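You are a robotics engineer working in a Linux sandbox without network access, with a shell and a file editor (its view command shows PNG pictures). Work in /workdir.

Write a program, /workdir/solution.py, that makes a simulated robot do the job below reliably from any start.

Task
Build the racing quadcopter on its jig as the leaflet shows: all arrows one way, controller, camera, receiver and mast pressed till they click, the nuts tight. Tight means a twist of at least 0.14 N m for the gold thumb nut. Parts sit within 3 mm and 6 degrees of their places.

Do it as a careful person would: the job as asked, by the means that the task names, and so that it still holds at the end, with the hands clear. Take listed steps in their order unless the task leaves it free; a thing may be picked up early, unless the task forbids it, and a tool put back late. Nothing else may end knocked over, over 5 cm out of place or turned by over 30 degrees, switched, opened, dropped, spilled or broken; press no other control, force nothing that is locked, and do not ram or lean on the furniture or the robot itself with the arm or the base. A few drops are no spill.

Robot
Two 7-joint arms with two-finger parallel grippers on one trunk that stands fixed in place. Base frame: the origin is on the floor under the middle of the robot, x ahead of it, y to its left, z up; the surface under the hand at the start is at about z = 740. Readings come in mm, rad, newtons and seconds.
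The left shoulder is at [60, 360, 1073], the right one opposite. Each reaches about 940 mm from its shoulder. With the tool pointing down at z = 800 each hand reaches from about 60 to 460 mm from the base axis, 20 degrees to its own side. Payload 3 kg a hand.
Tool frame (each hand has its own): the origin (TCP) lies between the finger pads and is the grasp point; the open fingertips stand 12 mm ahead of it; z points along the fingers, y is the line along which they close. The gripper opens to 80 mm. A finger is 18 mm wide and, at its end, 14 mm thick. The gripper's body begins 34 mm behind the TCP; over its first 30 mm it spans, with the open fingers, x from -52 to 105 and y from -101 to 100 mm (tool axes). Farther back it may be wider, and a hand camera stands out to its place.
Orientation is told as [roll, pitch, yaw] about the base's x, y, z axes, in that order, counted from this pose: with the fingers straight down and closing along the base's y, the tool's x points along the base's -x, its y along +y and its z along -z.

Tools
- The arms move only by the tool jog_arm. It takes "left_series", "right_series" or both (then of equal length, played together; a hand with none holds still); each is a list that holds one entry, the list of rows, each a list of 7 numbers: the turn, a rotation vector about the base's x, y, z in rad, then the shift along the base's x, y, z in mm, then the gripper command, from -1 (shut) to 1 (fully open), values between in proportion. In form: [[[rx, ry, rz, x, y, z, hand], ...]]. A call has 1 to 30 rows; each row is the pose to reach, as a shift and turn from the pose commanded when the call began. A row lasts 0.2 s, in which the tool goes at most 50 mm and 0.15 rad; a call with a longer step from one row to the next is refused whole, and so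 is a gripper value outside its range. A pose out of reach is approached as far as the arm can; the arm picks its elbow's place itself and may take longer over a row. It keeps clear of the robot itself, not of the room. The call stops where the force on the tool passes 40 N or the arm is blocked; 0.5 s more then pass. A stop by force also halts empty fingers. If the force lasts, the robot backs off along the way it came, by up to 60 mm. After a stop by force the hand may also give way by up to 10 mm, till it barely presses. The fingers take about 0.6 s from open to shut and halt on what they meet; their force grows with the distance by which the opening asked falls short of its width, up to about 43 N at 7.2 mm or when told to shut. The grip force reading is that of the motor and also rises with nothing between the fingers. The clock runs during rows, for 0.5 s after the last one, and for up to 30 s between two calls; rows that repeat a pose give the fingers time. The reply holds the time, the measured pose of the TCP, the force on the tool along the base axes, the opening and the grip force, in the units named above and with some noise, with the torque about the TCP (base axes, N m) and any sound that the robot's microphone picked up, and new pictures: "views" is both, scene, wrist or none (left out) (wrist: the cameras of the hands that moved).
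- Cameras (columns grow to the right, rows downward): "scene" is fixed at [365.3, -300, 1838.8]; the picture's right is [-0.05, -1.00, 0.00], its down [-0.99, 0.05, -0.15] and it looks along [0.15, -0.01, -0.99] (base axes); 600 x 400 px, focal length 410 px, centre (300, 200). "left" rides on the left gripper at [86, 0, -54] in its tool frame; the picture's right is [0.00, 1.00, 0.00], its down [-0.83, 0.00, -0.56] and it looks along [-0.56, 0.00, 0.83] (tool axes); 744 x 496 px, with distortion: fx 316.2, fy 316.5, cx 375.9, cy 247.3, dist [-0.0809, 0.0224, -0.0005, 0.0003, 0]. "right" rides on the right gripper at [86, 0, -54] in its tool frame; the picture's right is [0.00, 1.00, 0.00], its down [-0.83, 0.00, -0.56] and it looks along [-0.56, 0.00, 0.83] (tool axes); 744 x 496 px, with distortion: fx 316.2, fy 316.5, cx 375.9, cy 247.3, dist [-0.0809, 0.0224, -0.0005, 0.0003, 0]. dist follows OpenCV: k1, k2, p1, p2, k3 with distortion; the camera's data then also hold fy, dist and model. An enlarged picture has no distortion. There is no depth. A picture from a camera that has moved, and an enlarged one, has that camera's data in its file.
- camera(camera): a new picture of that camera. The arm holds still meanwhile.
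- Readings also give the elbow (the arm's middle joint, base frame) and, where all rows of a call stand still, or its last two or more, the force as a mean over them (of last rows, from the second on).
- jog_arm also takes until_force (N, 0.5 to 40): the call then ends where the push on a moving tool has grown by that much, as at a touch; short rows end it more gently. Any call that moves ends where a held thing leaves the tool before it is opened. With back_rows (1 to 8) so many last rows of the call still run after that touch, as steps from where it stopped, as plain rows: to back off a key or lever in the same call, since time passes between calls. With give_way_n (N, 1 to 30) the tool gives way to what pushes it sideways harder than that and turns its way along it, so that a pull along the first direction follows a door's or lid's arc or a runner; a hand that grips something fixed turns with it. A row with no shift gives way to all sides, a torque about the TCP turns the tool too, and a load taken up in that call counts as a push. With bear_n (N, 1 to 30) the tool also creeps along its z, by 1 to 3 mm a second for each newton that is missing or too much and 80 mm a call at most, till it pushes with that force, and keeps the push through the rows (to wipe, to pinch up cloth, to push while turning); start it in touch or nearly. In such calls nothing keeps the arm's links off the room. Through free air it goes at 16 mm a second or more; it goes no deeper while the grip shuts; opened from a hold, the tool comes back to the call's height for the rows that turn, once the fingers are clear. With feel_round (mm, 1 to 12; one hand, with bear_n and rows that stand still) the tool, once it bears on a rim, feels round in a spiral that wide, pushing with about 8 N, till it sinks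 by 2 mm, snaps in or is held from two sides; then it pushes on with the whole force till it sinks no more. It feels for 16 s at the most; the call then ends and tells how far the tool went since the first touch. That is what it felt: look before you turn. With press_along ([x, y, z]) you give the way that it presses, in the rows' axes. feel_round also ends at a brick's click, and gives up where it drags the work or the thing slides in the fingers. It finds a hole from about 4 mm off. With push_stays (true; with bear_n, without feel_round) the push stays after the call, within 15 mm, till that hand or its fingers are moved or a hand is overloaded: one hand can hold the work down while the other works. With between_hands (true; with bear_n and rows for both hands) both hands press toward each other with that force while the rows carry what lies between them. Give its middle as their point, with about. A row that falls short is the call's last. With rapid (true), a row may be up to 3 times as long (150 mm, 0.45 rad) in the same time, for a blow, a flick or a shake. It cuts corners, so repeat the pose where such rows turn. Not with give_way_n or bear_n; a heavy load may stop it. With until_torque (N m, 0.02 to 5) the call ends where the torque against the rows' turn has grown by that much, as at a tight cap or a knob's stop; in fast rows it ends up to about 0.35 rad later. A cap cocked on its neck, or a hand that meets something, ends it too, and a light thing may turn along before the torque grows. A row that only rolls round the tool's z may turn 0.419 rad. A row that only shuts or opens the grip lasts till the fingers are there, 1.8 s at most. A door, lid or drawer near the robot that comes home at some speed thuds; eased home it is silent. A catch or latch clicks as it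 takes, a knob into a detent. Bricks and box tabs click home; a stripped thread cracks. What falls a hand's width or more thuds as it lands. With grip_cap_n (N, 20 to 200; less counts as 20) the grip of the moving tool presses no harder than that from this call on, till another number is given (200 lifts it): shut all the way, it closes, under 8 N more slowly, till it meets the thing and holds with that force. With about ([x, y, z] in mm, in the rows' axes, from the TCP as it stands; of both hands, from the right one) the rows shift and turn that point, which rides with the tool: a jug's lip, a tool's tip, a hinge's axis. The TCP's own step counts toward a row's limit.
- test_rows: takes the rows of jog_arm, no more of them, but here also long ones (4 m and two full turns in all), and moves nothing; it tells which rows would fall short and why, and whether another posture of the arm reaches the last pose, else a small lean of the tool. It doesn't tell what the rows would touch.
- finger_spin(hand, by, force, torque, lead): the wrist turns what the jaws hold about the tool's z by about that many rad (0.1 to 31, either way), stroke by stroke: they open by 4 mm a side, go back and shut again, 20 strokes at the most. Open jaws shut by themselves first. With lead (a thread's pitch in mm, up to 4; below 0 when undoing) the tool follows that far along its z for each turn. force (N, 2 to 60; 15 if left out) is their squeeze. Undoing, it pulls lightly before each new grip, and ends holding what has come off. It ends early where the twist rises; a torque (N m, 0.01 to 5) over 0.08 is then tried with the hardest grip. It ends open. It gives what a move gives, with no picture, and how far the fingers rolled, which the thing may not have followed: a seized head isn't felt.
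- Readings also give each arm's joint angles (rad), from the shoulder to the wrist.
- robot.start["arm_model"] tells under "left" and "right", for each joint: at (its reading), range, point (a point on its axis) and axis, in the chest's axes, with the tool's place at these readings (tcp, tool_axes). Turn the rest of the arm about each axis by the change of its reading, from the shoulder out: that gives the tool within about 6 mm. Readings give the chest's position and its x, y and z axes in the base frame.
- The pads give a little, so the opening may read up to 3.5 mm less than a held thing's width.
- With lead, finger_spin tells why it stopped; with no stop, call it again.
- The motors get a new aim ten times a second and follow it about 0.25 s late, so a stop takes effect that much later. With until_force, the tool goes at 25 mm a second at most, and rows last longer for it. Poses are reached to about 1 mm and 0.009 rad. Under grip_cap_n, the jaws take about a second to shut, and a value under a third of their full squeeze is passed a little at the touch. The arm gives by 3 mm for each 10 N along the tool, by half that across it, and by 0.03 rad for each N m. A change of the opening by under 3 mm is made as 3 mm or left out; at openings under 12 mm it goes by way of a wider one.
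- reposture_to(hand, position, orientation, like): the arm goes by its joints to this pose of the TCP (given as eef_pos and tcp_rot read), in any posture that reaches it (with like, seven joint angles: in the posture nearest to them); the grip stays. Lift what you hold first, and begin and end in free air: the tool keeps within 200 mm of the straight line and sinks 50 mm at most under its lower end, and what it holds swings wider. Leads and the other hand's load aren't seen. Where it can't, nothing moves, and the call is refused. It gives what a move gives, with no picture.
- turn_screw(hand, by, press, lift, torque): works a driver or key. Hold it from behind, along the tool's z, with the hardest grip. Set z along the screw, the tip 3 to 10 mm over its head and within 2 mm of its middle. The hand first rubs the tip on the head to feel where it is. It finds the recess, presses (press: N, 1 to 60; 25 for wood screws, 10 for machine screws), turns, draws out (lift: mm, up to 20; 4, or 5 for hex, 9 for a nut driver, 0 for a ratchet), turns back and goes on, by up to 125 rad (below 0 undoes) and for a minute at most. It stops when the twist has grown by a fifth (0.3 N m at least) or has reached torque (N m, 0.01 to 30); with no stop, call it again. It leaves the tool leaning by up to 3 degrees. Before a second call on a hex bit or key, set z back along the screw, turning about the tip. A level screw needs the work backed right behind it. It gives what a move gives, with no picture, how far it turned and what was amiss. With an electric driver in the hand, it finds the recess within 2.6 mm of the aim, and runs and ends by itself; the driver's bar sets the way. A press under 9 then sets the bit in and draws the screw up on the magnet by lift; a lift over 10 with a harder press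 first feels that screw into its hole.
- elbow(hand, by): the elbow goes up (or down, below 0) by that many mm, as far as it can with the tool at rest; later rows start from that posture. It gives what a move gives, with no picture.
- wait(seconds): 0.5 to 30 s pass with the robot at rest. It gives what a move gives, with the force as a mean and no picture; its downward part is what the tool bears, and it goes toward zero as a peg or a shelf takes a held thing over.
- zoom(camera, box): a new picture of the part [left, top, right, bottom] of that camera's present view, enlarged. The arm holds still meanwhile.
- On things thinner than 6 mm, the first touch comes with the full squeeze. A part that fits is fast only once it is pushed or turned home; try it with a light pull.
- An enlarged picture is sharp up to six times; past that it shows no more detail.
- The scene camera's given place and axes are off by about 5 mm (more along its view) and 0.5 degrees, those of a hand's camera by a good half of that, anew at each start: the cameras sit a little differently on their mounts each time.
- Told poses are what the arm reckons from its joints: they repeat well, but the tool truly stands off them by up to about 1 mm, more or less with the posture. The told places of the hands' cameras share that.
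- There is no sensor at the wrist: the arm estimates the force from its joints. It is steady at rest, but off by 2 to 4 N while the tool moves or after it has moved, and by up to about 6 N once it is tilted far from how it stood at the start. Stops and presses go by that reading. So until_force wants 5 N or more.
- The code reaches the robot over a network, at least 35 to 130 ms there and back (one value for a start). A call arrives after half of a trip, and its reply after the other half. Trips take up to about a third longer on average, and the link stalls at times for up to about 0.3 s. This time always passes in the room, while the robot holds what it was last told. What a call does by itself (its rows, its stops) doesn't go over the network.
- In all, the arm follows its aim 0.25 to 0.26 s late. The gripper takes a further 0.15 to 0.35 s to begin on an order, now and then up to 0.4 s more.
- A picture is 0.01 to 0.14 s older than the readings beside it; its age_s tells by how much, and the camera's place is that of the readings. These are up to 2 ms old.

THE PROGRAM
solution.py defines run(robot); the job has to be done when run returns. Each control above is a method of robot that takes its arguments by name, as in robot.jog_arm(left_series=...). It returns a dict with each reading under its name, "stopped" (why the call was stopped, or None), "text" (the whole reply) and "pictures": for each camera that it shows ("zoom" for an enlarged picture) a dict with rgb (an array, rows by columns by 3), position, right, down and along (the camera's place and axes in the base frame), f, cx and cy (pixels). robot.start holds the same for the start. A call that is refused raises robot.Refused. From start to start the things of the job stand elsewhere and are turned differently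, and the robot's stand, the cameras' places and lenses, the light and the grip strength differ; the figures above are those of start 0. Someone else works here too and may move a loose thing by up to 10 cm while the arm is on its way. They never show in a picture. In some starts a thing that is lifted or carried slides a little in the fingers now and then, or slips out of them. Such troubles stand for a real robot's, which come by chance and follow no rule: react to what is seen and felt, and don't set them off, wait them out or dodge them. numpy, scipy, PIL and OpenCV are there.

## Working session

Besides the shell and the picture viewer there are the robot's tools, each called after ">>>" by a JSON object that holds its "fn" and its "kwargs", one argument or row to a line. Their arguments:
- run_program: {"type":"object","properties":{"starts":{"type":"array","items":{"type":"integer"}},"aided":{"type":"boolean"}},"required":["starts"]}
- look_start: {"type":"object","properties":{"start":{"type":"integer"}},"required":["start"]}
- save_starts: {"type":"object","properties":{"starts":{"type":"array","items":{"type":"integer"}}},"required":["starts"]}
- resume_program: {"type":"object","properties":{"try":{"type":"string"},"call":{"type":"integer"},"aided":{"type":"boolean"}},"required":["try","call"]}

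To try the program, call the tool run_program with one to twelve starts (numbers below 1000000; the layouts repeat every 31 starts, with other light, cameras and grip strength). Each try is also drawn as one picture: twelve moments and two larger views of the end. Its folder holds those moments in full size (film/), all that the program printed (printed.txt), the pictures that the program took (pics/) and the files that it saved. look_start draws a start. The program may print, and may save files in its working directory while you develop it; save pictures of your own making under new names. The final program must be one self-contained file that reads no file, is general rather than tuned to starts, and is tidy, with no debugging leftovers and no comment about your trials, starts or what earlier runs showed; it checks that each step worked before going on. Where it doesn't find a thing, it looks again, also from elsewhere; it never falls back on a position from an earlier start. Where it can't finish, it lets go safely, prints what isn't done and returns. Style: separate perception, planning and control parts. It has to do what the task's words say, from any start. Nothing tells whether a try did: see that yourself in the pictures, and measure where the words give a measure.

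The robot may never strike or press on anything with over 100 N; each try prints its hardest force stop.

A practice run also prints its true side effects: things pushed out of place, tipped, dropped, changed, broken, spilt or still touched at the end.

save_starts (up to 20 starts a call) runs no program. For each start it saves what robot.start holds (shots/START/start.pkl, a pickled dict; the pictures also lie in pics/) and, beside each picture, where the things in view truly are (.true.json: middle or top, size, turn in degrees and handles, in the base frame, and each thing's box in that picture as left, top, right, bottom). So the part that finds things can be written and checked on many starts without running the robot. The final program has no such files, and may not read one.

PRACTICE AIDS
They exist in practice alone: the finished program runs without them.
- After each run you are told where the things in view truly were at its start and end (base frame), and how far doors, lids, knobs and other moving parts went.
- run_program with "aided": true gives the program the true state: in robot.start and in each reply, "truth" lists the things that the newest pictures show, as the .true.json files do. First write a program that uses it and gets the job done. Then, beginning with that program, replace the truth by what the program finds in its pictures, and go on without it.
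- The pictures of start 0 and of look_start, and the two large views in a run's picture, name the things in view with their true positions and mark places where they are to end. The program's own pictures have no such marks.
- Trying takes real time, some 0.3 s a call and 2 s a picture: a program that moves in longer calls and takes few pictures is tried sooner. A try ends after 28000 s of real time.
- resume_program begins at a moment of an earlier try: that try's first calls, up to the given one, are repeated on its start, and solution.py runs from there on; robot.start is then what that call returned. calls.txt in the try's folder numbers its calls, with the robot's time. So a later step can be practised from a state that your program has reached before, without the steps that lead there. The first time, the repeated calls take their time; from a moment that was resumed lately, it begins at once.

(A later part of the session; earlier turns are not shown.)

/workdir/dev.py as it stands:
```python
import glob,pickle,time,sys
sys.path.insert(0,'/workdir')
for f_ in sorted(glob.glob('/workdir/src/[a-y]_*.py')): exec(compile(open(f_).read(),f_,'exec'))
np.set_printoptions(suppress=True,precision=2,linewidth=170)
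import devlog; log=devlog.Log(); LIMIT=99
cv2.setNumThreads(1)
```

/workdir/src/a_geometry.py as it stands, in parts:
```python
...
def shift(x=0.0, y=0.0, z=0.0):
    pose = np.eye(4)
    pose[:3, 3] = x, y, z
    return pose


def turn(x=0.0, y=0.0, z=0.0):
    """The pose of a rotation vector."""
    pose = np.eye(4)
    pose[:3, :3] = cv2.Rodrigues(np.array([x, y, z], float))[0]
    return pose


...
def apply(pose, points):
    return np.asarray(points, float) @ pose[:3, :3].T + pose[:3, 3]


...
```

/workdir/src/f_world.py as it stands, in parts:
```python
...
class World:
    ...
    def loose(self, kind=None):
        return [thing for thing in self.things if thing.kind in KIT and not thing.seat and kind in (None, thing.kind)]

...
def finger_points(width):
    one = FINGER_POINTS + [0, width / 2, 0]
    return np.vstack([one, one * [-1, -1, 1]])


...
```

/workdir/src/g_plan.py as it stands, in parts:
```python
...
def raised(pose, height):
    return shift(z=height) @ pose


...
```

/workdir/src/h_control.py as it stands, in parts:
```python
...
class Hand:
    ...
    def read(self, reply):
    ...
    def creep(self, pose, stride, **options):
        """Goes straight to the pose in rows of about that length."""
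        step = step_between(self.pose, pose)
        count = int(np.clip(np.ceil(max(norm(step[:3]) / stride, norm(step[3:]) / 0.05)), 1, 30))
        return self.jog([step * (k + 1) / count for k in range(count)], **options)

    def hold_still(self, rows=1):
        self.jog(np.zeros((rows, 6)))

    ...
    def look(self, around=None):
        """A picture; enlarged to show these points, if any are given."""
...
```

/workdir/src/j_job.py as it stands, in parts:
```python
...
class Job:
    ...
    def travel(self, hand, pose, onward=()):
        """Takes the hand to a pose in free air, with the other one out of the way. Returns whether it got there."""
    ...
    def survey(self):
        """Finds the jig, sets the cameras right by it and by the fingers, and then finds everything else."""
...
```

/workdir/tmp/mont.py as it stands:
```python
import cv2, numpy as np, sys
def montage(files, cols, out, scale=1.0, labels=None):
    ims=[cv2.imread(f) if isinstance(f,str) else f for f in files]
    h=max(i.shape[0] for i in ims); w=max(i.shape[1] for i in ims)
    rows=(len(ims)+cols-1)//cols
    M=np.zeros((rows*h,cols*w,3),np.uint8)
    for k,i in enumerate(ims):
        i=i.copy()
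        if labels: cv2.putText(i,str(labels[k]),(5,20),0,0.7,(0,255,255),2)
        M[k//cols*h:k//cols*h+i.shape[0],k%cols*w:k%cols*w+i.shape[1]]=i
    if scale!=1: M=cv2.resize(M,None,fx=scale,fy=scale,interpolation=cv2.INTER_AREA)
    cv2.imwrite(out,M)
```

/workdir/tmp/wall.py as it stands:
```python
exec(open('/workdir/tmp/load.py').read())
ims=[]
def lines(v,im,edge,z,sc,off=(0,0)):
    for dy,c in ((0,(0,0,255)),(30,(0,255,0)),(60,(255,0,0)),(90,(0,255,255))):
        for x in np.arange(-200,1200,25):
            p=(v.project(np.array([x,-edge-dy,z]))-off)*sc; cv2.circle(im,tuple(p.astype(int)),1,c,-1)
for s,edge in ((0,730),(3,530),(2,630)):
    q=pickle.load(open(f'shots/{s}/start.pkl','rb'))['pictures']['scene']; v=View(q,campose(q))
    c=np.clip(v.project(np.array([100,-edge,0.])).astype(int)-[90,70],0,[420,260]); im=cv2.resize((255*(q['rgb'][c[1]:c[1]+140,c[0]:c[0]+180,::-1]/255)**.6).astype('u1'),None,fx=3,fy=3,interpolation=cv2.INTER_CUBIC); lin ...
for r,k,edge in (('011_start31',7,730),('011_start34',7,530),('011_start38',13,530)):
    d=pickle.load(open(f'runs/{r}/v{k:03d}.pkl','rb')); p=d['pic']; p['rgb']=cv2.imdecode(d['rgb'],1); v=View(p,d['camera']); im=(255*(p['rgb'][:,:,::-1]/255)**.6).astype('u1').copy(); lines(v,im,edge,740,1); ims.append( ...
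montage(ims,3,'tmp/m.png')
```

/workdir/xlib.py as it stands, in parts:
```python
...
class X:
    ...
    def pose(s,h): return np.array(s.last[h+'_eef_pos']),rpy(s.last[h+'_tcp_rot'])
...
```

View /workdir/tmp/m.png

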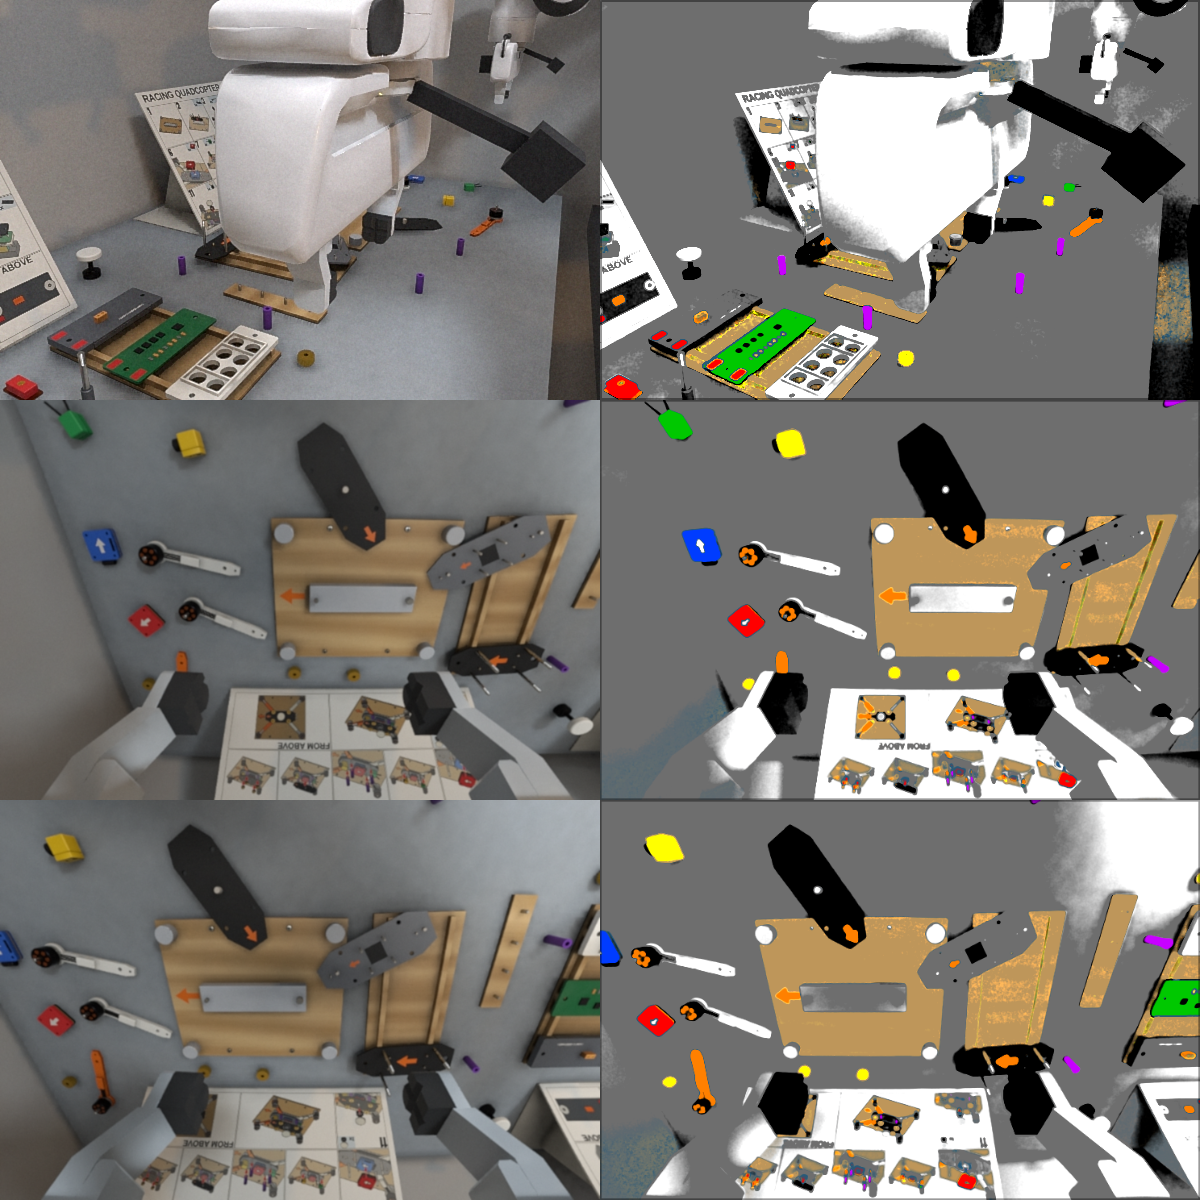

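```bash
cd /workdir && sed -i 's/cv2.circle(im,tuple(p.astype(int)),1,c,-1)/cv2.circle(im,tuple(np.clip(p,-9,9999).astype(int).tolist()),1,c,-1)/' tmp/wall.py && python3 tmp/wall.py && echo ok
```

```text
ok
```

View /workdir/tmp/m.png

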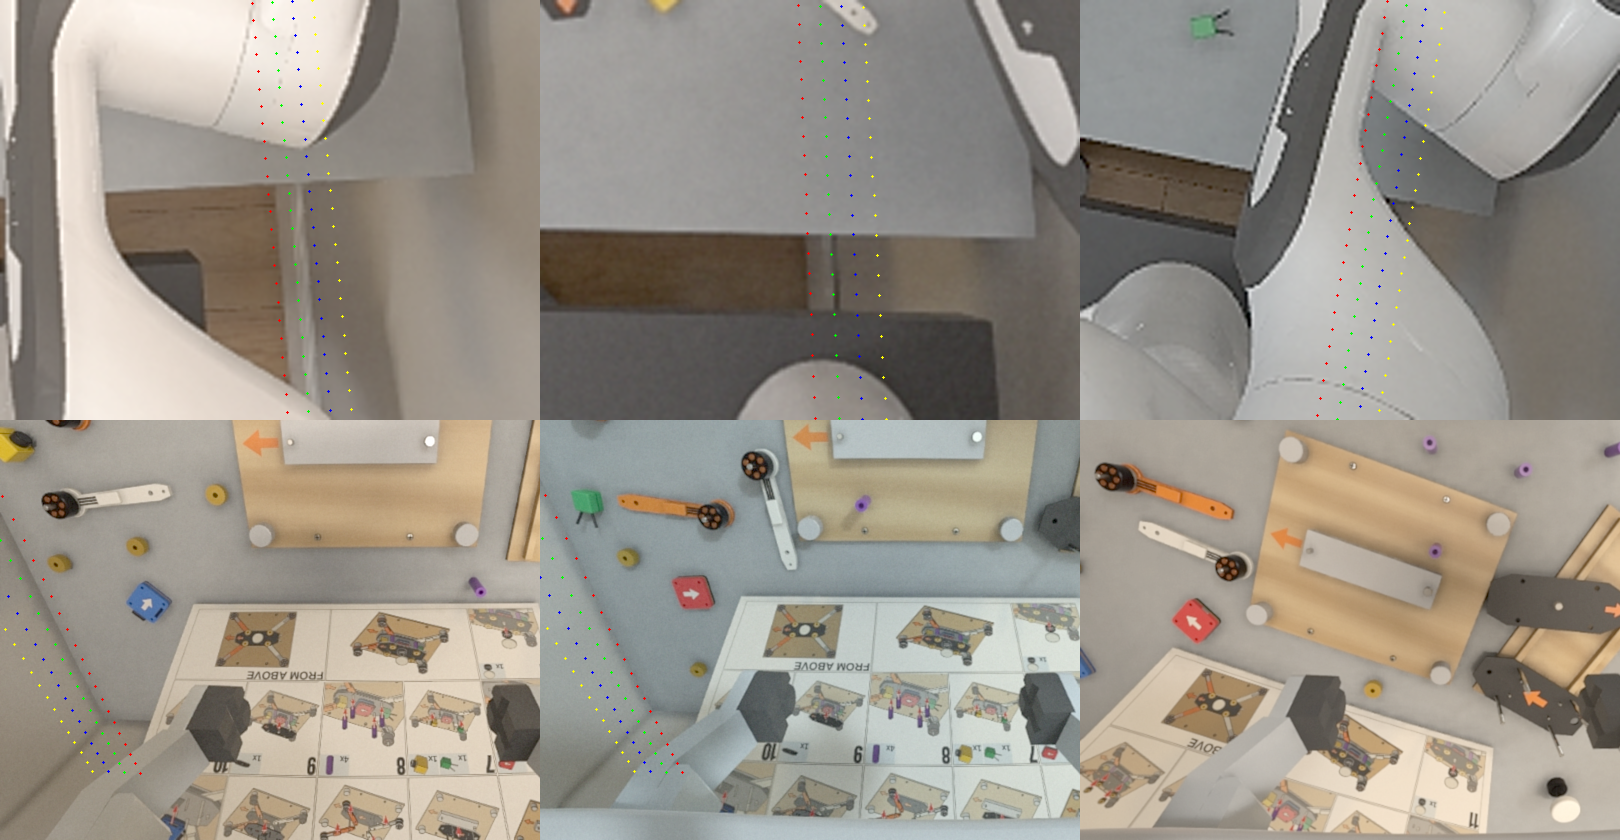

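```bash
cd /workdir && cat > solution.py <<'EOF'
exec(open('/workdir/dev.py').read())
def tr(name):
    return [(t['centre'],t['yaw'],t['tilt']) for t in log.truth if name in t['name']]
def run(robot):
    job=Job(robot); job.survey(); h=job.right; w=job.world
    print('walls',w.walls)
    edge=w.walls[0][1]+4
    T=turn(z=-np.pi/2)@turn(y=-50*DEG)@TOOL_DOWN; T[:3,3]=(420,-edge+70,880); h.opening=20
    print(job.travel(h,T),T[:3,2]); h.hold_still(3); f0=h.force
    h.creep(shift(y=-35)@T,4,until_force=5)
    print(h.creep(shift(y=-105)@T,1.2,until_force=5)); h.hold_still(3)
    print('tip',apply(h.pose,finger_points(20))[:,1].min(),'palm',apply(h.pose,PALM_POINTS)[:,1].min(),h.force-f0,'edge',edge)
    h.go(T)
    for kind,name,press,tilt,spin in (('power board','power',2.0,35,0),('camera','camera',1.5,25,90),('controller','controller',3.0,10,0)):
        t=w.loose(kind)[0]; h.opening=0
        T=turn(y=-tilt*DEG)@turn(z=spin*DEG)@TOOL_DOWN
        pts=apply(T,finger_points(0)); low=pts[pts[:,2]<pts[:,2].min()+.2].mean(0)
        top=np.r_[t.middle[:2],t.high[2]]; T[:3,3]=top-low
        if not job.travel(h,raised(T,45)): print('no way',kind); continue
        h.look(); print(kind,tr(name)); h.creep(raised(T,4),4,until_force=8); h.hold_still(2); f0=h.force
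        h.creep(raised(T,-press),1.5); h.hold_still(2); print(' pressed',h.force-f0,h.pose[2,3]-T[2,3])
        way=np.array([-25,30,0.]) if kind!='controller' else np.array([-40,0,0.])
        h.jog([np.r_[way*k/12,0,0,0] for k in range(1,13)]); print(' dragged',h.force-f0,h.pose[:3,3]-T[:3,3])
        h.go(raised(h.pose,45)); h.look(); print(' ',tr(name))
EOF
```

```text
(no output)
```

>>> {"fn": "run_program", "kwargs": {
  "starts": [34],
  "aided": true
}}

```text
start 34: the program ran to its end; ended at 79 s after 40 calls; force stops 0; side effects: none; picture: runs/012_start34/film.png
truly, at the start (base frame, mm): bottom plate middle [740.0, 97.0, 781.0], turned -99.0 degrees; orange motor arm middle [719.0, -382.0, 757.0], turned 82.0 degrees; orange motor arm middle [594.0, -390.0, 757.0], turned -66.0 degrees; white motor arm middle [726.0, -267.0, 757.0], turned -173.0 degrees; white motor arm middle [430.0, -363.0, 757.0], turned 49.0 degrees; grey deck plate middle [430.0, 96.0, 751.0], turned 107.0 degrees; blue power board middle [461.0, -477.0, 744.0], turned 71.0 degrees; purple standoff middle [505.0, -41.0, 755.0], turned -50.0 degrees; purple standoff middle [842.0, 271.0, 755.0], turned -135.0 degrees; purple standoff middle [713.0, -167.0, 761.0], turned 45.0 degrees; purple standoff middle [430.0, 287.0, 755.0], turned -129.0 degrees; top plate middle [466.0, -153.0, 749.0], turned -172.0 degrees; red flight controller middle [822.0, -391.0, 745.0], turned 92.0 degrees; yellow nose camera middle [415.0, -244.0, 749.0], turned -47.0 degrees; green tail receiver middle [717.0, -483.0, 748.0], turned 168.0 degrees; white compass mast middle [784.0, 241.0, 762.0], turned -154.0 degrees
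truly, at the end (base frame, mm): bottom plate middle [740.0, 97.0, 781.0], turned -99.0 degrees; orange motor arm middle [719.0, -382.0, 757.0], turned 82.0 degrees; orange motor arm middle [594.0, -390.0, 757.0], turned -66.0 degrees; white motor arm middle [726.0, -267.0, 757.0], turned -173.0 degrees; white motor arm middle [430.0, -363.0, 757.0], turned 49.0 degrees; grey deck plate middle [430.0, 96.0, 751.0], turned 107.0 degrees; blue power board middle [461.0, -477.0, 744.0], turned 71.0 degrees; purple standoff middle [505.0, -41.0, 755.0], turned -50.0 degrees; purple standoff middle [842.0, 271.0, 755.0], turned -135.0 degrees; purple standoff middle [713.0, -167.0, 761.0], turned 45.0 degrees; purple standoff middle [430.0, 287.0, 755.0], turned -129.0 degrees; top plate middle [466.0, -153.0, 749.0], turned -172.0 degrees; red flight controller middle [822.0, -391.0, 745.0], turned 92.0 degrees; yellow nose camera middle [415.0, -244.0, 749.0], turned -47.0 degrees; green tail receiver middle [717.0, -483.0, 748.0], turned 168.0 degrees; white compass mast middle [784.0, 241.0, 762.0], turned -154.0 degrees
walls [(array([ 0., -1.,  0.]), np.float64(537.8249653294982)), (array([ 1., -0.,  0.]), np.float64(1027.4885078209295))]
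34 travel right no route [ 420. -472.  880.]
False [ 0.   -0.77 -0.64]
stopped in row 20 (right hand): the force on the tool changed by as much as was asked; the commanded pose now lies on the row's line, as far along as the tool got
tip -438.08711900210915 palm -458.58427218192116 [ 0.5  2.2 -0.6] edge 541.8249653294982
68 travel right no route [ 459. -479.  807.]
no way power board
78 travel right stopped in row 6 (right hand): the arm was blocked (forearm on something outside); the commanded pose is now the measured one [ 422. -244.  821.]
no way camera
79 travel right no route [ 825. -394.  808.]
no way controller
```

```bash
cd /workdir && wc -l src/*.py dev.py devlog.py tmp/mock.py tmp/load.py && cat dev.py
```

```text
   252 src/a_geometry.py
   183 src/b_models.py
   244 src/c_vision.py
   377 src/d_detect.py
    72 src/e_arm.py
   117 src/f_world.py
   247 src/g_plan.py
    89 src/h_control.py
   178 src/i_sense.py
   436 src/j_job.py
     6 dev.py
    19 devlog.py
    55 tmp/mock.py
    17 tmp/load.py
  2292 total
import glob,pickle,time,sys
sys.path.insert(0,'/workdir')
for f_ in sorted(glob.glob('/workdir/src/[a-y]_*.py')): exec(compile(open(f_).read(),f_,'exec'))
np.set_printoptions(suppress=True,precision=2,linewidth=170)
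import devlog; log=devlog.Log(); LIMIT=99
cv2.setNumThreads(1)
```

```bash
cd /workdir && cat src/a_geometry.py src/b_models.py
```

```text
import copy
import functools
import itertools
from collections import Counter, namedtuple

import cv2
import numpy as np
from scipy.ndimage import distance_transform_edt
from scipy.spatial import ConvexHull
from scipy.spatial.transform import Rotation

# =====================================================================================
# Geometry (mm and rad; a pose is a 4 x 4 matrix)
# =====================================================================================

DEG = np.pi / 180
UP = np.array([0.0, 0.0, 1.0])


def shift(x=0.0, y=0.0, z=0.0):
    pose = np.eye(4)
    pose[:3, 3] = x, y, z
    return pose


def turn(x=0.0, y=0.0, z=0.0):
    """The pose of a rotation vector."""
    pose = np.eye(4)
    pose[:3, :3] = cv2.Rodrigues(np.array([x, y, z], float))[0]
    return pose


def motion(step):
    """The pose of six numbers: a shift, then a rotation vector."""
    pose = turn(*step[3:6])
    pose[:3, 3] = step[:3]
    return pose


def flat(x, y, z, yaw):
    return motion([x, y, z, 0, 0, yaw])


def inverse(pose):
    back = np.eye(4)
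    back[:3, :3] = pose[:3, :3].T
    back[:3, 3] = -pose[:3, :3].T @ pose[:3, 3]
    return back


def apply(pose, points):
    return np.asarray(points, float) @ pose[:3, :3].T + pose[:3, 3]


def moved(pose, step):
    """The pose shifted, and turned about its own origin, along the base's axes."""
    result = turn(*step[3:6]) @ pose
    result[:3, 3] = pose[:3, 3] + step[:3]
    return result


def step_between(start, end):
    """The step for which moved(start, step) is end."""
    spin = Rotation.from_matrix(end[:3, :3] @ start[:3, :3].T).as_rotvec()
    return np.r_[end[:3, 3] - start[:3, 3], spin]


def yaw_of(pose):
    return np.arctan2(pose[1, 0], pose[0, 0])


def tilt_of(pose):
    return np.arccos(np.clip(pose[2, 2], -1, 1))


def wrap(angle):
    return (angle + np.pi) % (2 * np.pi) - np.pi


def norm(vectors):
    vectors = np.asarray(vectors, float)
    return np.sqrt(np.einsum("...k,...k->...", vectors, vectors))


def unit(vectors):
    return vectors / (norm(vectors)[..., None] + 1e-12)


def circle(x, y, radius, corners=None):
    angles = np.linspace(0, 2 * np.pi, corners or (24 if radius < 5.5 else 40), endpoint=False)
    return np.c_[x + radius * np.cos(angles), y + radius * np.sin(angles)]


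def mirrored(half):
    """A closed outline from its half on the +y side."""
    return np.array(list(half) + [(x, -y) for x, y in half[::-1] if y != 0], float)


def at_height(outline, z):
    return np.c_[outline, np.full(len(outline), float(z))]


def prism(outline, low, high):
    return np.vstack([at_height(outline, low), at_height(outline, high)])


def box(x0, x1, y0, y1, z0, z1):
    return np.array(list(itertools.product((x0, x1), (y0, y1), (z0, z1))), float)


def lathe(x, y, *profile):
    """An upright round solid from its (radius, height) pairs."""
    corners = len(circle(0, 0, profile[0][0]))
    return np.vstack([at_height(circle(x, y, radius, corners), z) for radius, z in profile])


def cylinder(x, y, radius, low, high):
    return lathe(x, y, (radius, low), (radius, high))


def rod(start, end, radius):
    start, end = np.array(start, float), np.array(end, float)
    way = unit(end - start)
    side = unit(np.cross(way, UP))
    ring = circle(0, 0, radius) @ np.array([side, np.cross(way, side)])
    return np.vstack([start + ring, end + ring])


def rounded_box(x0, x1, y0, y1, z0, z1, radius):
    ball = unit(np.array([p for p in itertools.product((0, 0.45, 1), repeat=3) if max(p) == 1]))
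    inner = box(x0 + radius, x1 - radius, y0 + radius, y1 - radius, z0 + radius, z1 - radius)
    return np.vstack([corner + radius * ball * out for corner, out in zip(inner, box(-1, 1, -1, 1, -1, 1))])


class Solid:
    """A convex solid, as its bounding planes."""

    def __init__(self, corners):
        self.corners = corners
        self.hull = ConvexHull(corners)
        self.planes = np.unique(self.hull.equations.round(4), axis=0)
        self.middle = (corners.min(0) + corners.max(0)) / 2
        self.radius = norm(corners - self.middle).max()
        self.rims = corners
        if len(corners) <= 16:
            pairs = corners[np.array(list(itertools.combinations(range(len(corners)), 2)))]
            self.rims = np.vstack([corners] + [pairs[:, 0] + share * (pairs[:, 1] - pairs[:, 0]) for share in (0.3, 0.7)])

    def gaps(self, points):
        """A lower bound of each point's distance; below zero inside."""
        return (points @ self.planes[:, :3].T + self.planes[:, 3]).max(1)

    def skin(self, spacing):
        """Points all over the solid's surface, about that far apart."""
        points = [self.corners]
        for a, b, c in self.corners[self.hull.simplices]:
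            count = int(max(norm(a - b), norm(b - c), norm(c - a)) / spacing * 2) + 1
            u, v = np.array([(i, j) for i in range(count + 1) for j in range(count + 1 - i)]).T[..., None] / count
            points.append(a + u * (b - a) + v * (c - a))
        points = np.vstack(points)
        return points[np.unique(np.round(points / spacing), axis=0, return_index=True)[1]]

    def heights(self, pose, places):
        """How low and how high the solid, in that pose, reaches over each place; low is above high beside it."""
        normals = self.planes[:, :3] @ pose[:3, :3].T
        room = (normals @ pose[:3, 3] - self.planes[:, 3]) - places @ normals[:, :2].T
        rise = np.where(np.abs(normals[:, 2]) < 1e-4, 1e-4, normals[:, 2])
        return (room[:, rise < 0] / rise[rise < 0]).max(1), (room[:, rise > 0] / rise[rise > 0]).min(1)

    def hides(self, points, eye, grown):
        """Which points the solid, grown by that much, hides from the eye."""
        rays = eye - points
        share = np.clip(((self.middle - points) * rays).sum(1) / (rays * rays).sum(1), 0, 1)
        hidden = norm(points + share[:, None] * rays - self.middle) < self.radius + max(grown, 0)
        if hidden.any():
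            height = points[hidden] @ self.planes[:, :3].T + self.planes[:, 3] - grown
            slope = rays[hidden] @ self.planes[:, :3].T
            cut = -height / np.where(np.abs(slope) < 1e-9, 1e-9, slope)
            enter = np.where(slope <= -1e-9, cut, 0).max(1)
            leave = np.where(slope > -1e-9, cut, 1).min(1)
            hidden[hidden] = np.maximum(enter, 0) < leave
        return hidden


class Shape:
    """A rigid thing: convex solids, and outlines (holes, prints) that face up in its own frame.

    Both come as (colour, corners); the colour is None where it tells nothing.
    """

    def __init__(self, solids, marks=(), spacing=1.0):
        self.colours = [colour for colour, _ in solids]
        self.solids = [Solid(corners) for _, corners in solids]
        self.marks = list(marks)
        self.corners = np.vstack([corners for _, corners in list(solids) + self.marks])
        ends, sides, first = [], [], 0
        for solid in self.solids:
            normals = solid.hull.equations[:, :3]
            for face, (triangle, others) in enumerate(zip(solid.hull.simplices, solid.hull.neighbors)):
                for k, other in enumerate(others):
                    if face < other and normals[face] @ normals[other] < 0.99999:
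                        ends.append(first + np.delete(triangle, k))
                        sides.append((normals[face], normals[other]))
            first += len(solid.corners)
        for _, mark in marks:
            ends += [first + np.array([k, (k + 1) % len(mark)]) for k in range(len(mark))]
            sides += [(UP, UP)] * len(mark)
            first += len(mark)
        ends, sides = np.array(ends), np.array(sides)
        lengths = norm(self.corners[ends[:, 1]] - self.corners[ends[:, 0]])
        counts = np.maximum(1, np.round(lengths / spacing)).astype(int)
        edge = np.repeat(np.arange(len(ends)), counts)
        self.ends, self.sides, self.lengths = ends[edge], sides[edge], (lengths / counts)[edge]
        self.share = np.concatenate([(np.arange(n) + 0.5) / n for n in counts])[:, None]
        start, end = self.corners[self.ends[:, 0]], self.corners[self.ends[:, 1]]
        self.points, self.tangents = start + self.share * (end - start), unit(end - start)
        bend = (self.sides[:, 0] * self.sides[:, 1]).sum(1)
        self.sharp = (bend < 0.5) | (bend == 1)
        self.middle = (self.corners.min(0) + self.corners.max(0)) / 2
        self.radius = norm(self.corners - self.middle).max()

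    def hides(self, points, eye, grown=-0.05):
        hidden = np.zeros(len(points), bool)
        for solid in self.solids:
            hidden[~hidden] = solid.hides(points[~hidden], eye, grown)
        return hidden

    def edges_seen(self, eye, most):
        """Indices of up to so many edge points that show from the eye (given in the shape's frame)."""
        facing = np.einsum("nkj,nj->nk", self.sides, eye - self.points) > 0
        seen = np.flatnonzero((facing[:, 0] != facing[:, 1]) | (facing[:, 0] & self.sharp))
        run = np.cumsum(self.lengths[seen])
        seen = seen[np.unique(np.searchsorted(run, np.linspace(0, run[-1], most, endpoint=False)))]
        return seen[~self.hides(self.points[seen], eye)]

    def gaps(self, points):
        return np.min([solid.gaps(points) for solid in self.solids], axis=0)

    def relief(self, pose, pitch=1.0):
        """The shape from above, on a grid: its first cell, and each cell's top, solid (or -1) and that solid's foot."""
        corners = apply(pose, self.corners)[:, :2] / pitch
        first = np.floor(corners.min(0)).astype(int) - 1
        size = np.ceil(corners.max(0)).astype(int) + 2 - first
        top, foot, owner = np.full(size, -np.inf, np.float32), np.zeros(size, np.float32), np.full(size, -1)
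        for index, solid in enumerate(self.solids):
            span = apply(pose, solid.corners)[:, :2] / pitch - first
            cells = np.mgrid[tuple(slice(int(a), int(b) + 2) for a, b in zip(span.min(0), span.max(0)))].reshape(2, -1)
            low, high = solid.heights(pose, (cells.T + first) * pitch)
            above = (low <= high) & (high > top[tuple(cells)])
            cells = tuple(cells[:, above])
            top[cells], foot[cells], owner[cells] = high[above], low[above], index
        return first, top, owner, foot
# =====================================================================================
# The kit. A part's frame has its origin on the underside, x along the arrow and z up.
# =====================================================================================

def arrow(x, length, z):
    half = [(x - length / 2, 0.13 * length), (x, 0.13 * length), (x, 0.35 * length), (x + length / 2, 0)]
    return at_height(mirrored(half), z)


def hole(x, y, radius, z):
    return None, at_height(circle(x, y, radius), z)


def pin(x, y, radius, low, high, bevel, run=None):
    return lathe(x, y, (radius, low), (radius, high - (run or bevel)), (radius - bevel, high))


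def four(x, y):
    return [(x, y), (x, -y), (-x, y), (-x, -y)]


def block(half_x, half_y, bevel, low, high):
    half = [(-half_x, half_y - bevel), (bevel - half_x, half_y), (half_x - bevel, half_y), (half_x, half_y - bevel)]
    return prism(mirrored(half), low, high)


def motor_arm(colour):
    """The origin is at the hole for the stud, and the motor lies along x."""
    return Shape([(colour, prism(mirrored([(-21, 5), (-8, 8.5), (84, 7.1)]), 0, 5)),
                  (colour, cylinder(96, 0, 15.5, 0, 5)), (colour, rounded_box(34, 60, -5.8, 5.8, 3, 10, 1.2)),
                  ("black", box(60, 83, -3.9, 3.9, 4, 6.6)), (None, cylinder(96, 0, 12, 5, 10)),
                  ("black", pin(96, 0, 13.9, 10, 24, 0.8)), (None, pin(96, 0, 2.5, 24, 34, 0.5))],
                 [hole(0, 0, 2.7, 5), hole(-15, 0, 1.75, 5)] + [hole(96 + x, y, 2.55, 24) for x, y in circle(0, 0, 8.5, 6)])


STUDS = four(40, 22)
POSTS = four(15.25, 15.25)
PLATE = prism(mirrored([(-75, 18), (-52, 29), (52, 29), (80, 14)]), 0, 3)
BOARD = mirrored([(-20.5, 16.5), (-19.33, 19.33), (-16.5, 20.5), (16.5, 20.5), (19.33, 19.33), (20.5, 16.5)])
STUD_HOLES = [hole(x, y, 2.8, 3) for x, y in STUDS]

SHAPES = {
    "jig": Shape(
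        [("wood", box(-124.3, 124.3, -106.3, 106.3, 0, 6)), (None, box(-71.75, 74.65, -19.8, 19.8, 6, 17.6)),
         (None, pin(-63, 0, 4.9, 17.6, 24.9, 0.8)), (None, pin(65.9, 0, 3, 17.6, 24.9, 0.8))]
        + [(None, cylinder(x, y, 11.75, 6, 20.6)) for x, y in four(107.5, 89.6)],
        [("orange", arrow(99.8, 35.8, 6))], spacing=2),
    "rack": Shape(
        [("wood", box(-130, 130, -57.5, 57.5, 0, 5))]
        + [("wood", box(-130, 130, y - 4, y + 4, 5, 15)) for y in (-39.5, 39.5)], spacing=3),
    "peg strip": Shape(
        [("wood", box(-80, 80, -16, 16, 0, 5.5))] + [(None, cylinder(x, 0, 2.2, 5.5, 16)) for x in (-60, -20, 20, 60)],
        spacing=2),
    "leaflet": Shape(
        [("white", np.array([(x, y, z) for y in (-210, 210) for x, z in ((0, 0), (131, 266.5), (132, 266), (1, 0))])),
         (None, np.array([(x, y, z) for y in (-209, 209) for x, z in ((2, 0), (62, 120), (165, 0))]))], spacing=5),
    "bottom plate": Shape(
        [("black", PLATE)] + [(None, pin(x, y, 2.5, 3, 52.4, 1, 1.2)) for x, y in STUDS]
        + [(None, pin(x, y, 1.4, 3, 7.6, 0.5)) for x, y in four(29.39, 11.39)],
        [("orange", arrow(0, 32.2, 3.15)), hole(-63, 0, 5.25, 3), hole(66, 0, 3.25, 3)]),
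    "orange arm": motor_arm("orange"),
    "white arm": motor_arm("white"),
    "deck plate": Shape(
        [("grey", PLATE)] + [(None, pin(x, y, 1.5, 3, 22.4, 0.6, 1.2)) for x, y in POSTS]
        + [(None, pin(x, 0, radius, 3, 8, 0.6)) for x, radius in ((-64, 2.5), (-53.5, 1.5), (56, 2.5), (66.5, 1.5))],
        [("orange", arrow(31, 14.1, 3.1)), ("black", at_height(mirrored([(-11.5, 11.5), (11.5, 11.5)]), 3.2))]
        + STUD_HOLES),
    "power board": Shape(
        [("blue", prism(BOARD, 0, 9)), ("black", rod((-25, -9, 4.5), (-25, 9, 4.5), 4.35))],
        [("white", arrow(0, 20.1, 9)), ("black", at_height([(-9, -15), (9, -15), (9, -19), (-9, -19)], 9))]
        + [hole(x, y, 1.9, 9) for x, y in POSTS]),
    "controller": Shape(
        [("red", prism(BOARD, 4.3, 10)), ("black", prism(BOARD, 0, 4.3))],
        [("white", arrow(0, 20.1, 10))] + [hole(x, y, 1.9, 10) for x, y in POSTS]),
    "receiver": Shape(
        [("green", rounded_box(-10.9, 10.9, -9.4, 9.4, 6.4, 16, 1.4)), ("green", block(10.7, 9.2, 0.8, 0, 6.4))]
        + [("black", rod((-10.9, 5.2 * side, 11.7), (-26.8, 10.9 * side, 15.4), 1.3)) for side in (1, -1)]),
    "camera": Shape(
        [("yellow", rounded_box(-11, 11, -9.5, 9.5, 5.5, 24, 2.1)), ("yellow", block(10.9, 9.4, 1.2, 0, 5.5)),
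         ("black", apply(shift(0, 0, 14.5) @ turn(0, np.pi / 2, 0), pin(0, 0, 6.9, 11, 20, 1)))]),
    "standoff": Shape([("purple", cylinder(0, 0, 6, 0, 30))], [hole(0, 0, 2.9, 30)]),
    "top plate": Shape(
        [("black", PLATE), (None, pin(0, 0, 4, 3, 12.2, 1))], [("orange", arrow(64, 22.2, 3.1))] + STUD_HOLES),
    "nut": Shape([("yellow", cylinder(0, 0, 10.1, 2.1, 12)), (None, cylinder(0, 0, 7.2, 0, 2.1))], [hole(0, 0, 2.7, 12)]),
    "mast": Shape(
        [("white", lathe(0, 0, (19, 36), (19, 41), (18.6, 42.5), (17.5, 43.6), (16, 44))),
         ("black", cylinder(0, 0, 14, 0, 9.5)), ("black", cylinder(0, 0, 8.6, 9.5, 12.2)),
         ("black", cylinder(0, 0, 4, 12.2, 36))]),
}

ROUND = ("standoff", "nut", "mast")
SIDES = [(0, 1, 0), (0, -1, 0)]
FALLEN = {  # the directions, in a part's frame, that can point down when it does not stand upright
    "bottom plate": [(0, 0, 1), (0, 1, 0.09), (0, -1, 0.09)], "deck plate": [(0, 0.25, 1), (0, -0.25, 1)],
    "top plate": [(0, 0.2, 1), (0, -0.2, 1)], "orange arm": [(-0.07, 1, 0.08), (-0.07, -1, 0.08)],
    "white arm": [(-0.07, 1, 0.08), (-0.07, -1, 0.08)], "power board": [(0, 0, 1), (1, 0, 0)] + SIDES,
    "controller": [(0, 0, 1), (1, 0, 0), (-1, 0, 0)] + SIDES, "receiver": SIDES + [(0, 0, 1), (1, 0, 0)],
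    "camera": SIDES + [(0, 0, 1), (-1, 0, 0)], "standoff": [(0, 1, 0)], "nut": [(0, 0, 1), (0, 1, 0)],
    "mast": [(0, 1, -0.14), (0, 0, 1)]}


@functools.cache
def rests(kind):
    """The poses in which a thing can lie on a level top, its middle over the origin; upright comes first."""
    shape, poses = SHAPES[kind], []
    for down in unit(np.array([-UP] + FALLEN.get(kind, []), float)):
        axis = np.cross(down, -UP)
        pose = turn(*(unit(axis) if axis.any() else np.array([1.0, 0, 0])) * np.arccos(-down[2]))
        middle = apply(pose, shape.middle)
        poses.append(shift(-middle[0], -middle[1], -apply(pose, shape.corners)[:, 2].min()) @ pose)
    return poses


TOOL_DOWN = np.diag([-1.0, 1.0, -1.0, 1.0])
FULLY_OPEN = 80.0


def finger_solids(width):
    """The two fingers, that far apart, in the tool's frame: pads, tips and their slanted stems."""
    side = [(-8.55, -5.3), (8.55, -5.3), (8.55, 9.85), (6.2, 12), (-6.2, 12), (-8.55, 9.85)]
    stem = [(8.55, 8.1, -5.3), (8.55, 15.6, -5.3), (10.6, 25.05, -22.5), (10.6, 17.4, -22.5)]
    finger = [np.array([(x, y, z) for x, z in side for y in faces]) for faces in ((-0.1, 9.45), (9.45, 14.3))]
    finger.append(np.array([(sign * x, y, z) for sign in (1, -1) for x, y, z in stem]))
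    return [apply(turn(z=angle) @ shift(y=width / 2), solid) for angle in (0, np.pi) for solid in finger]


def palm_solids(width):
    """The rest of the hand: the fingers' roots, the body, the box and the camera on it, and the flange."""
    roots = [apply(turn(z=angle) @ shift(y=width / 2), box(-10.6, 10.6, 11, 26, -34, -22.5)) for angle in (0, np.pi)]
    body = np.vstack([box(-21, 21, -101, 101, -36, -34), box(-32, 32, -104, 104, -100, -60)])
    return roots + [body, box(-53, -26, -16, 16, -84, -46), box(26, 106, -22, 22, -85, -58),
                    box(72, 106, -16, 16, -60, -43), cylinder(0, 0, 48, -160, -88)]


@functools.lru_cache(maxsize=8)
def hand_shape(width):
    return Shape([(None, solid) for solid in finger_solids(width) + palm_solids(width)[:3]], spacing=50)


# A seat: where a part belongs in the jig's frame, how far above that its holes meet the pins, and how it is made fast.
Seat = namedtuple("Seat", "kind pose entry fastening", defaults=[None])
ARM_SEATS = [Seat("orange arm" if x > 0 else "white arm", flat(x, y, 21, np.arctan2(np.sign(y), np.sign(x))), 49.4)
             for x, y in STUDS]
SEATS = ([Seat("bottom plate", shift(z=18), 7)] + ARM_SEATS
         + [Seat("deck plate", shift(z=26), 44.4), Seat("power board", shift(z=29), 19.4),
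            Seat("controller", shift(z=38), 10.4, "click"), Seat("receiver", shift(-59, 0, 29), 5, "click"),
            Seat("camera", shift(61, 0, 29), 5, "click")]
         + [Seat("standoff", shift(x, y, 29), 41.4) for x, y in STUDS] + [Seat("top plate", shift(z=59), 11.4)]
         + [Seat("nut", shift(x, y, 62), 8.4, "thread") for x, y in STUDS] + [Seat("mast", shift(z=62), 9.2, "click")])
KIT = Counter(seat.kind for seat in SEATS)

# A pinch: a point between two faces, the line across them (None if the part is round there), their distance,
# how far past the point the fingertips should and must reach, and a cost. Those under 1 are firm enough for fitting.
Pinch = namedtuple("Pinch", "point axis width sink least cost")
ALONG, ACROSS = (1, 0, 0), (0, 1, 0)


def edge_pinches(*places):
    return [Pinch((x, 0, 1.5), ACROSS, 58, 4, 0.8, abs(x) / 40) for x in places]


ARM_PINCHES = [Pinch((x, 0, 2.5), ACROSS, width, 4, 1, cost) for x, width, cost in
               ((46, 15.4, 0), (30, 15.8, 0.5), (62, 14.9, 0.6))] + [Pinch((96, 0, 17), None, 27.8, 5, 2, 2)]
BOARD_PINCHES = [Pinch((0, 0, 5), ACROSS, 41, 4, 1, 0), Pinch((0, 0, 5), (0, 0, 1), 10, 5, 1, 2)] + [
    Pinch((0, 0, 5), (1, y, 0), 54.7, 4, 1, 3) for y in (1, -1)]
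PINCHES = {
    "bottom plate": edge_pinches(0, 9, -9) + [Pinch((x, 0, 42), ACROSS, 49, 6, 2, 2) for x in (40, -40)]
    + [Pinch((x, y, 40), None, 5, 6, 3, 4) for x, y in STUDS],
    "deck plate": edge_pinches(0, 10, -10, 25, -25) + [Pinch((0, 0, 14), (1, y, 0), 46.1, 5, 2, 3) for y in (1, -1)]
    + [Pinch((0, y, 14), ALONG, 33.5, 5, 2, 2.5) for y in (15.25, -15.25)]
    + [Pinch((x, 0, 14), ACROSS, 33.5, 5, 2, 2.5) for x in (15.25, -15.25)],
    "top plate": edge_pinches(0, 12, -12, 25, -25, 38, -38) + [Pinch((0, 0, 8), None, 8, 4, 2, 2.5)],
    "orange arm": ARM_PINCHES, "white arm": ARM_PINCHES,
    "power board": BOARD_PINCHES + [Pinch((-4.4, 0, 4.5), ALONG, 49.9, 4, 2, 1.5)],
    "controller": BOARD_PINCHES + [Pinch((0, 0, 5), ALONG, 41, 4, 1, 0.2)],
    "receiver": [Pinch((0, 0, 9), ACROSS, 18.8, 5, 2, 0), Pinch((0, 0, 8), (0, 0, 1), 16, 5, 2, 1)],
    "camera": [Pinch((0, 0, 14.5), ACROSS, 19, 5, 2, 0), Pinch((4.5, 0, 14.5), ALONG, 31, 8, 3, 1),
               Pinch((0, 0, 12), (0, 0, 1), 24, 6, 2, 1)],
    "standoff": [Pinch((0, 0, 24), None, 12, 5, 2.5, 0), Pinch((0, 0, 15), (0, 0, 1), 30, 5, 2.5, 1)],
    "nut": [Pinch((0, 0, 7), None, 20.2, 4.5, 2, 0), Pinch((0, 0, 6), (0, 0, 1), 12, 5, 2.5, 1)],
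    "mast": [Pinch((0, 0, 38.5), None, 38, 6, 2.5, 0), Pinch((0, 0, 5), None, 28, 5, 2.5, 1.5),
             Pinch((0, 0, 22), (0, 0, 1), 44, 5, 2.5, 2)],
}
```

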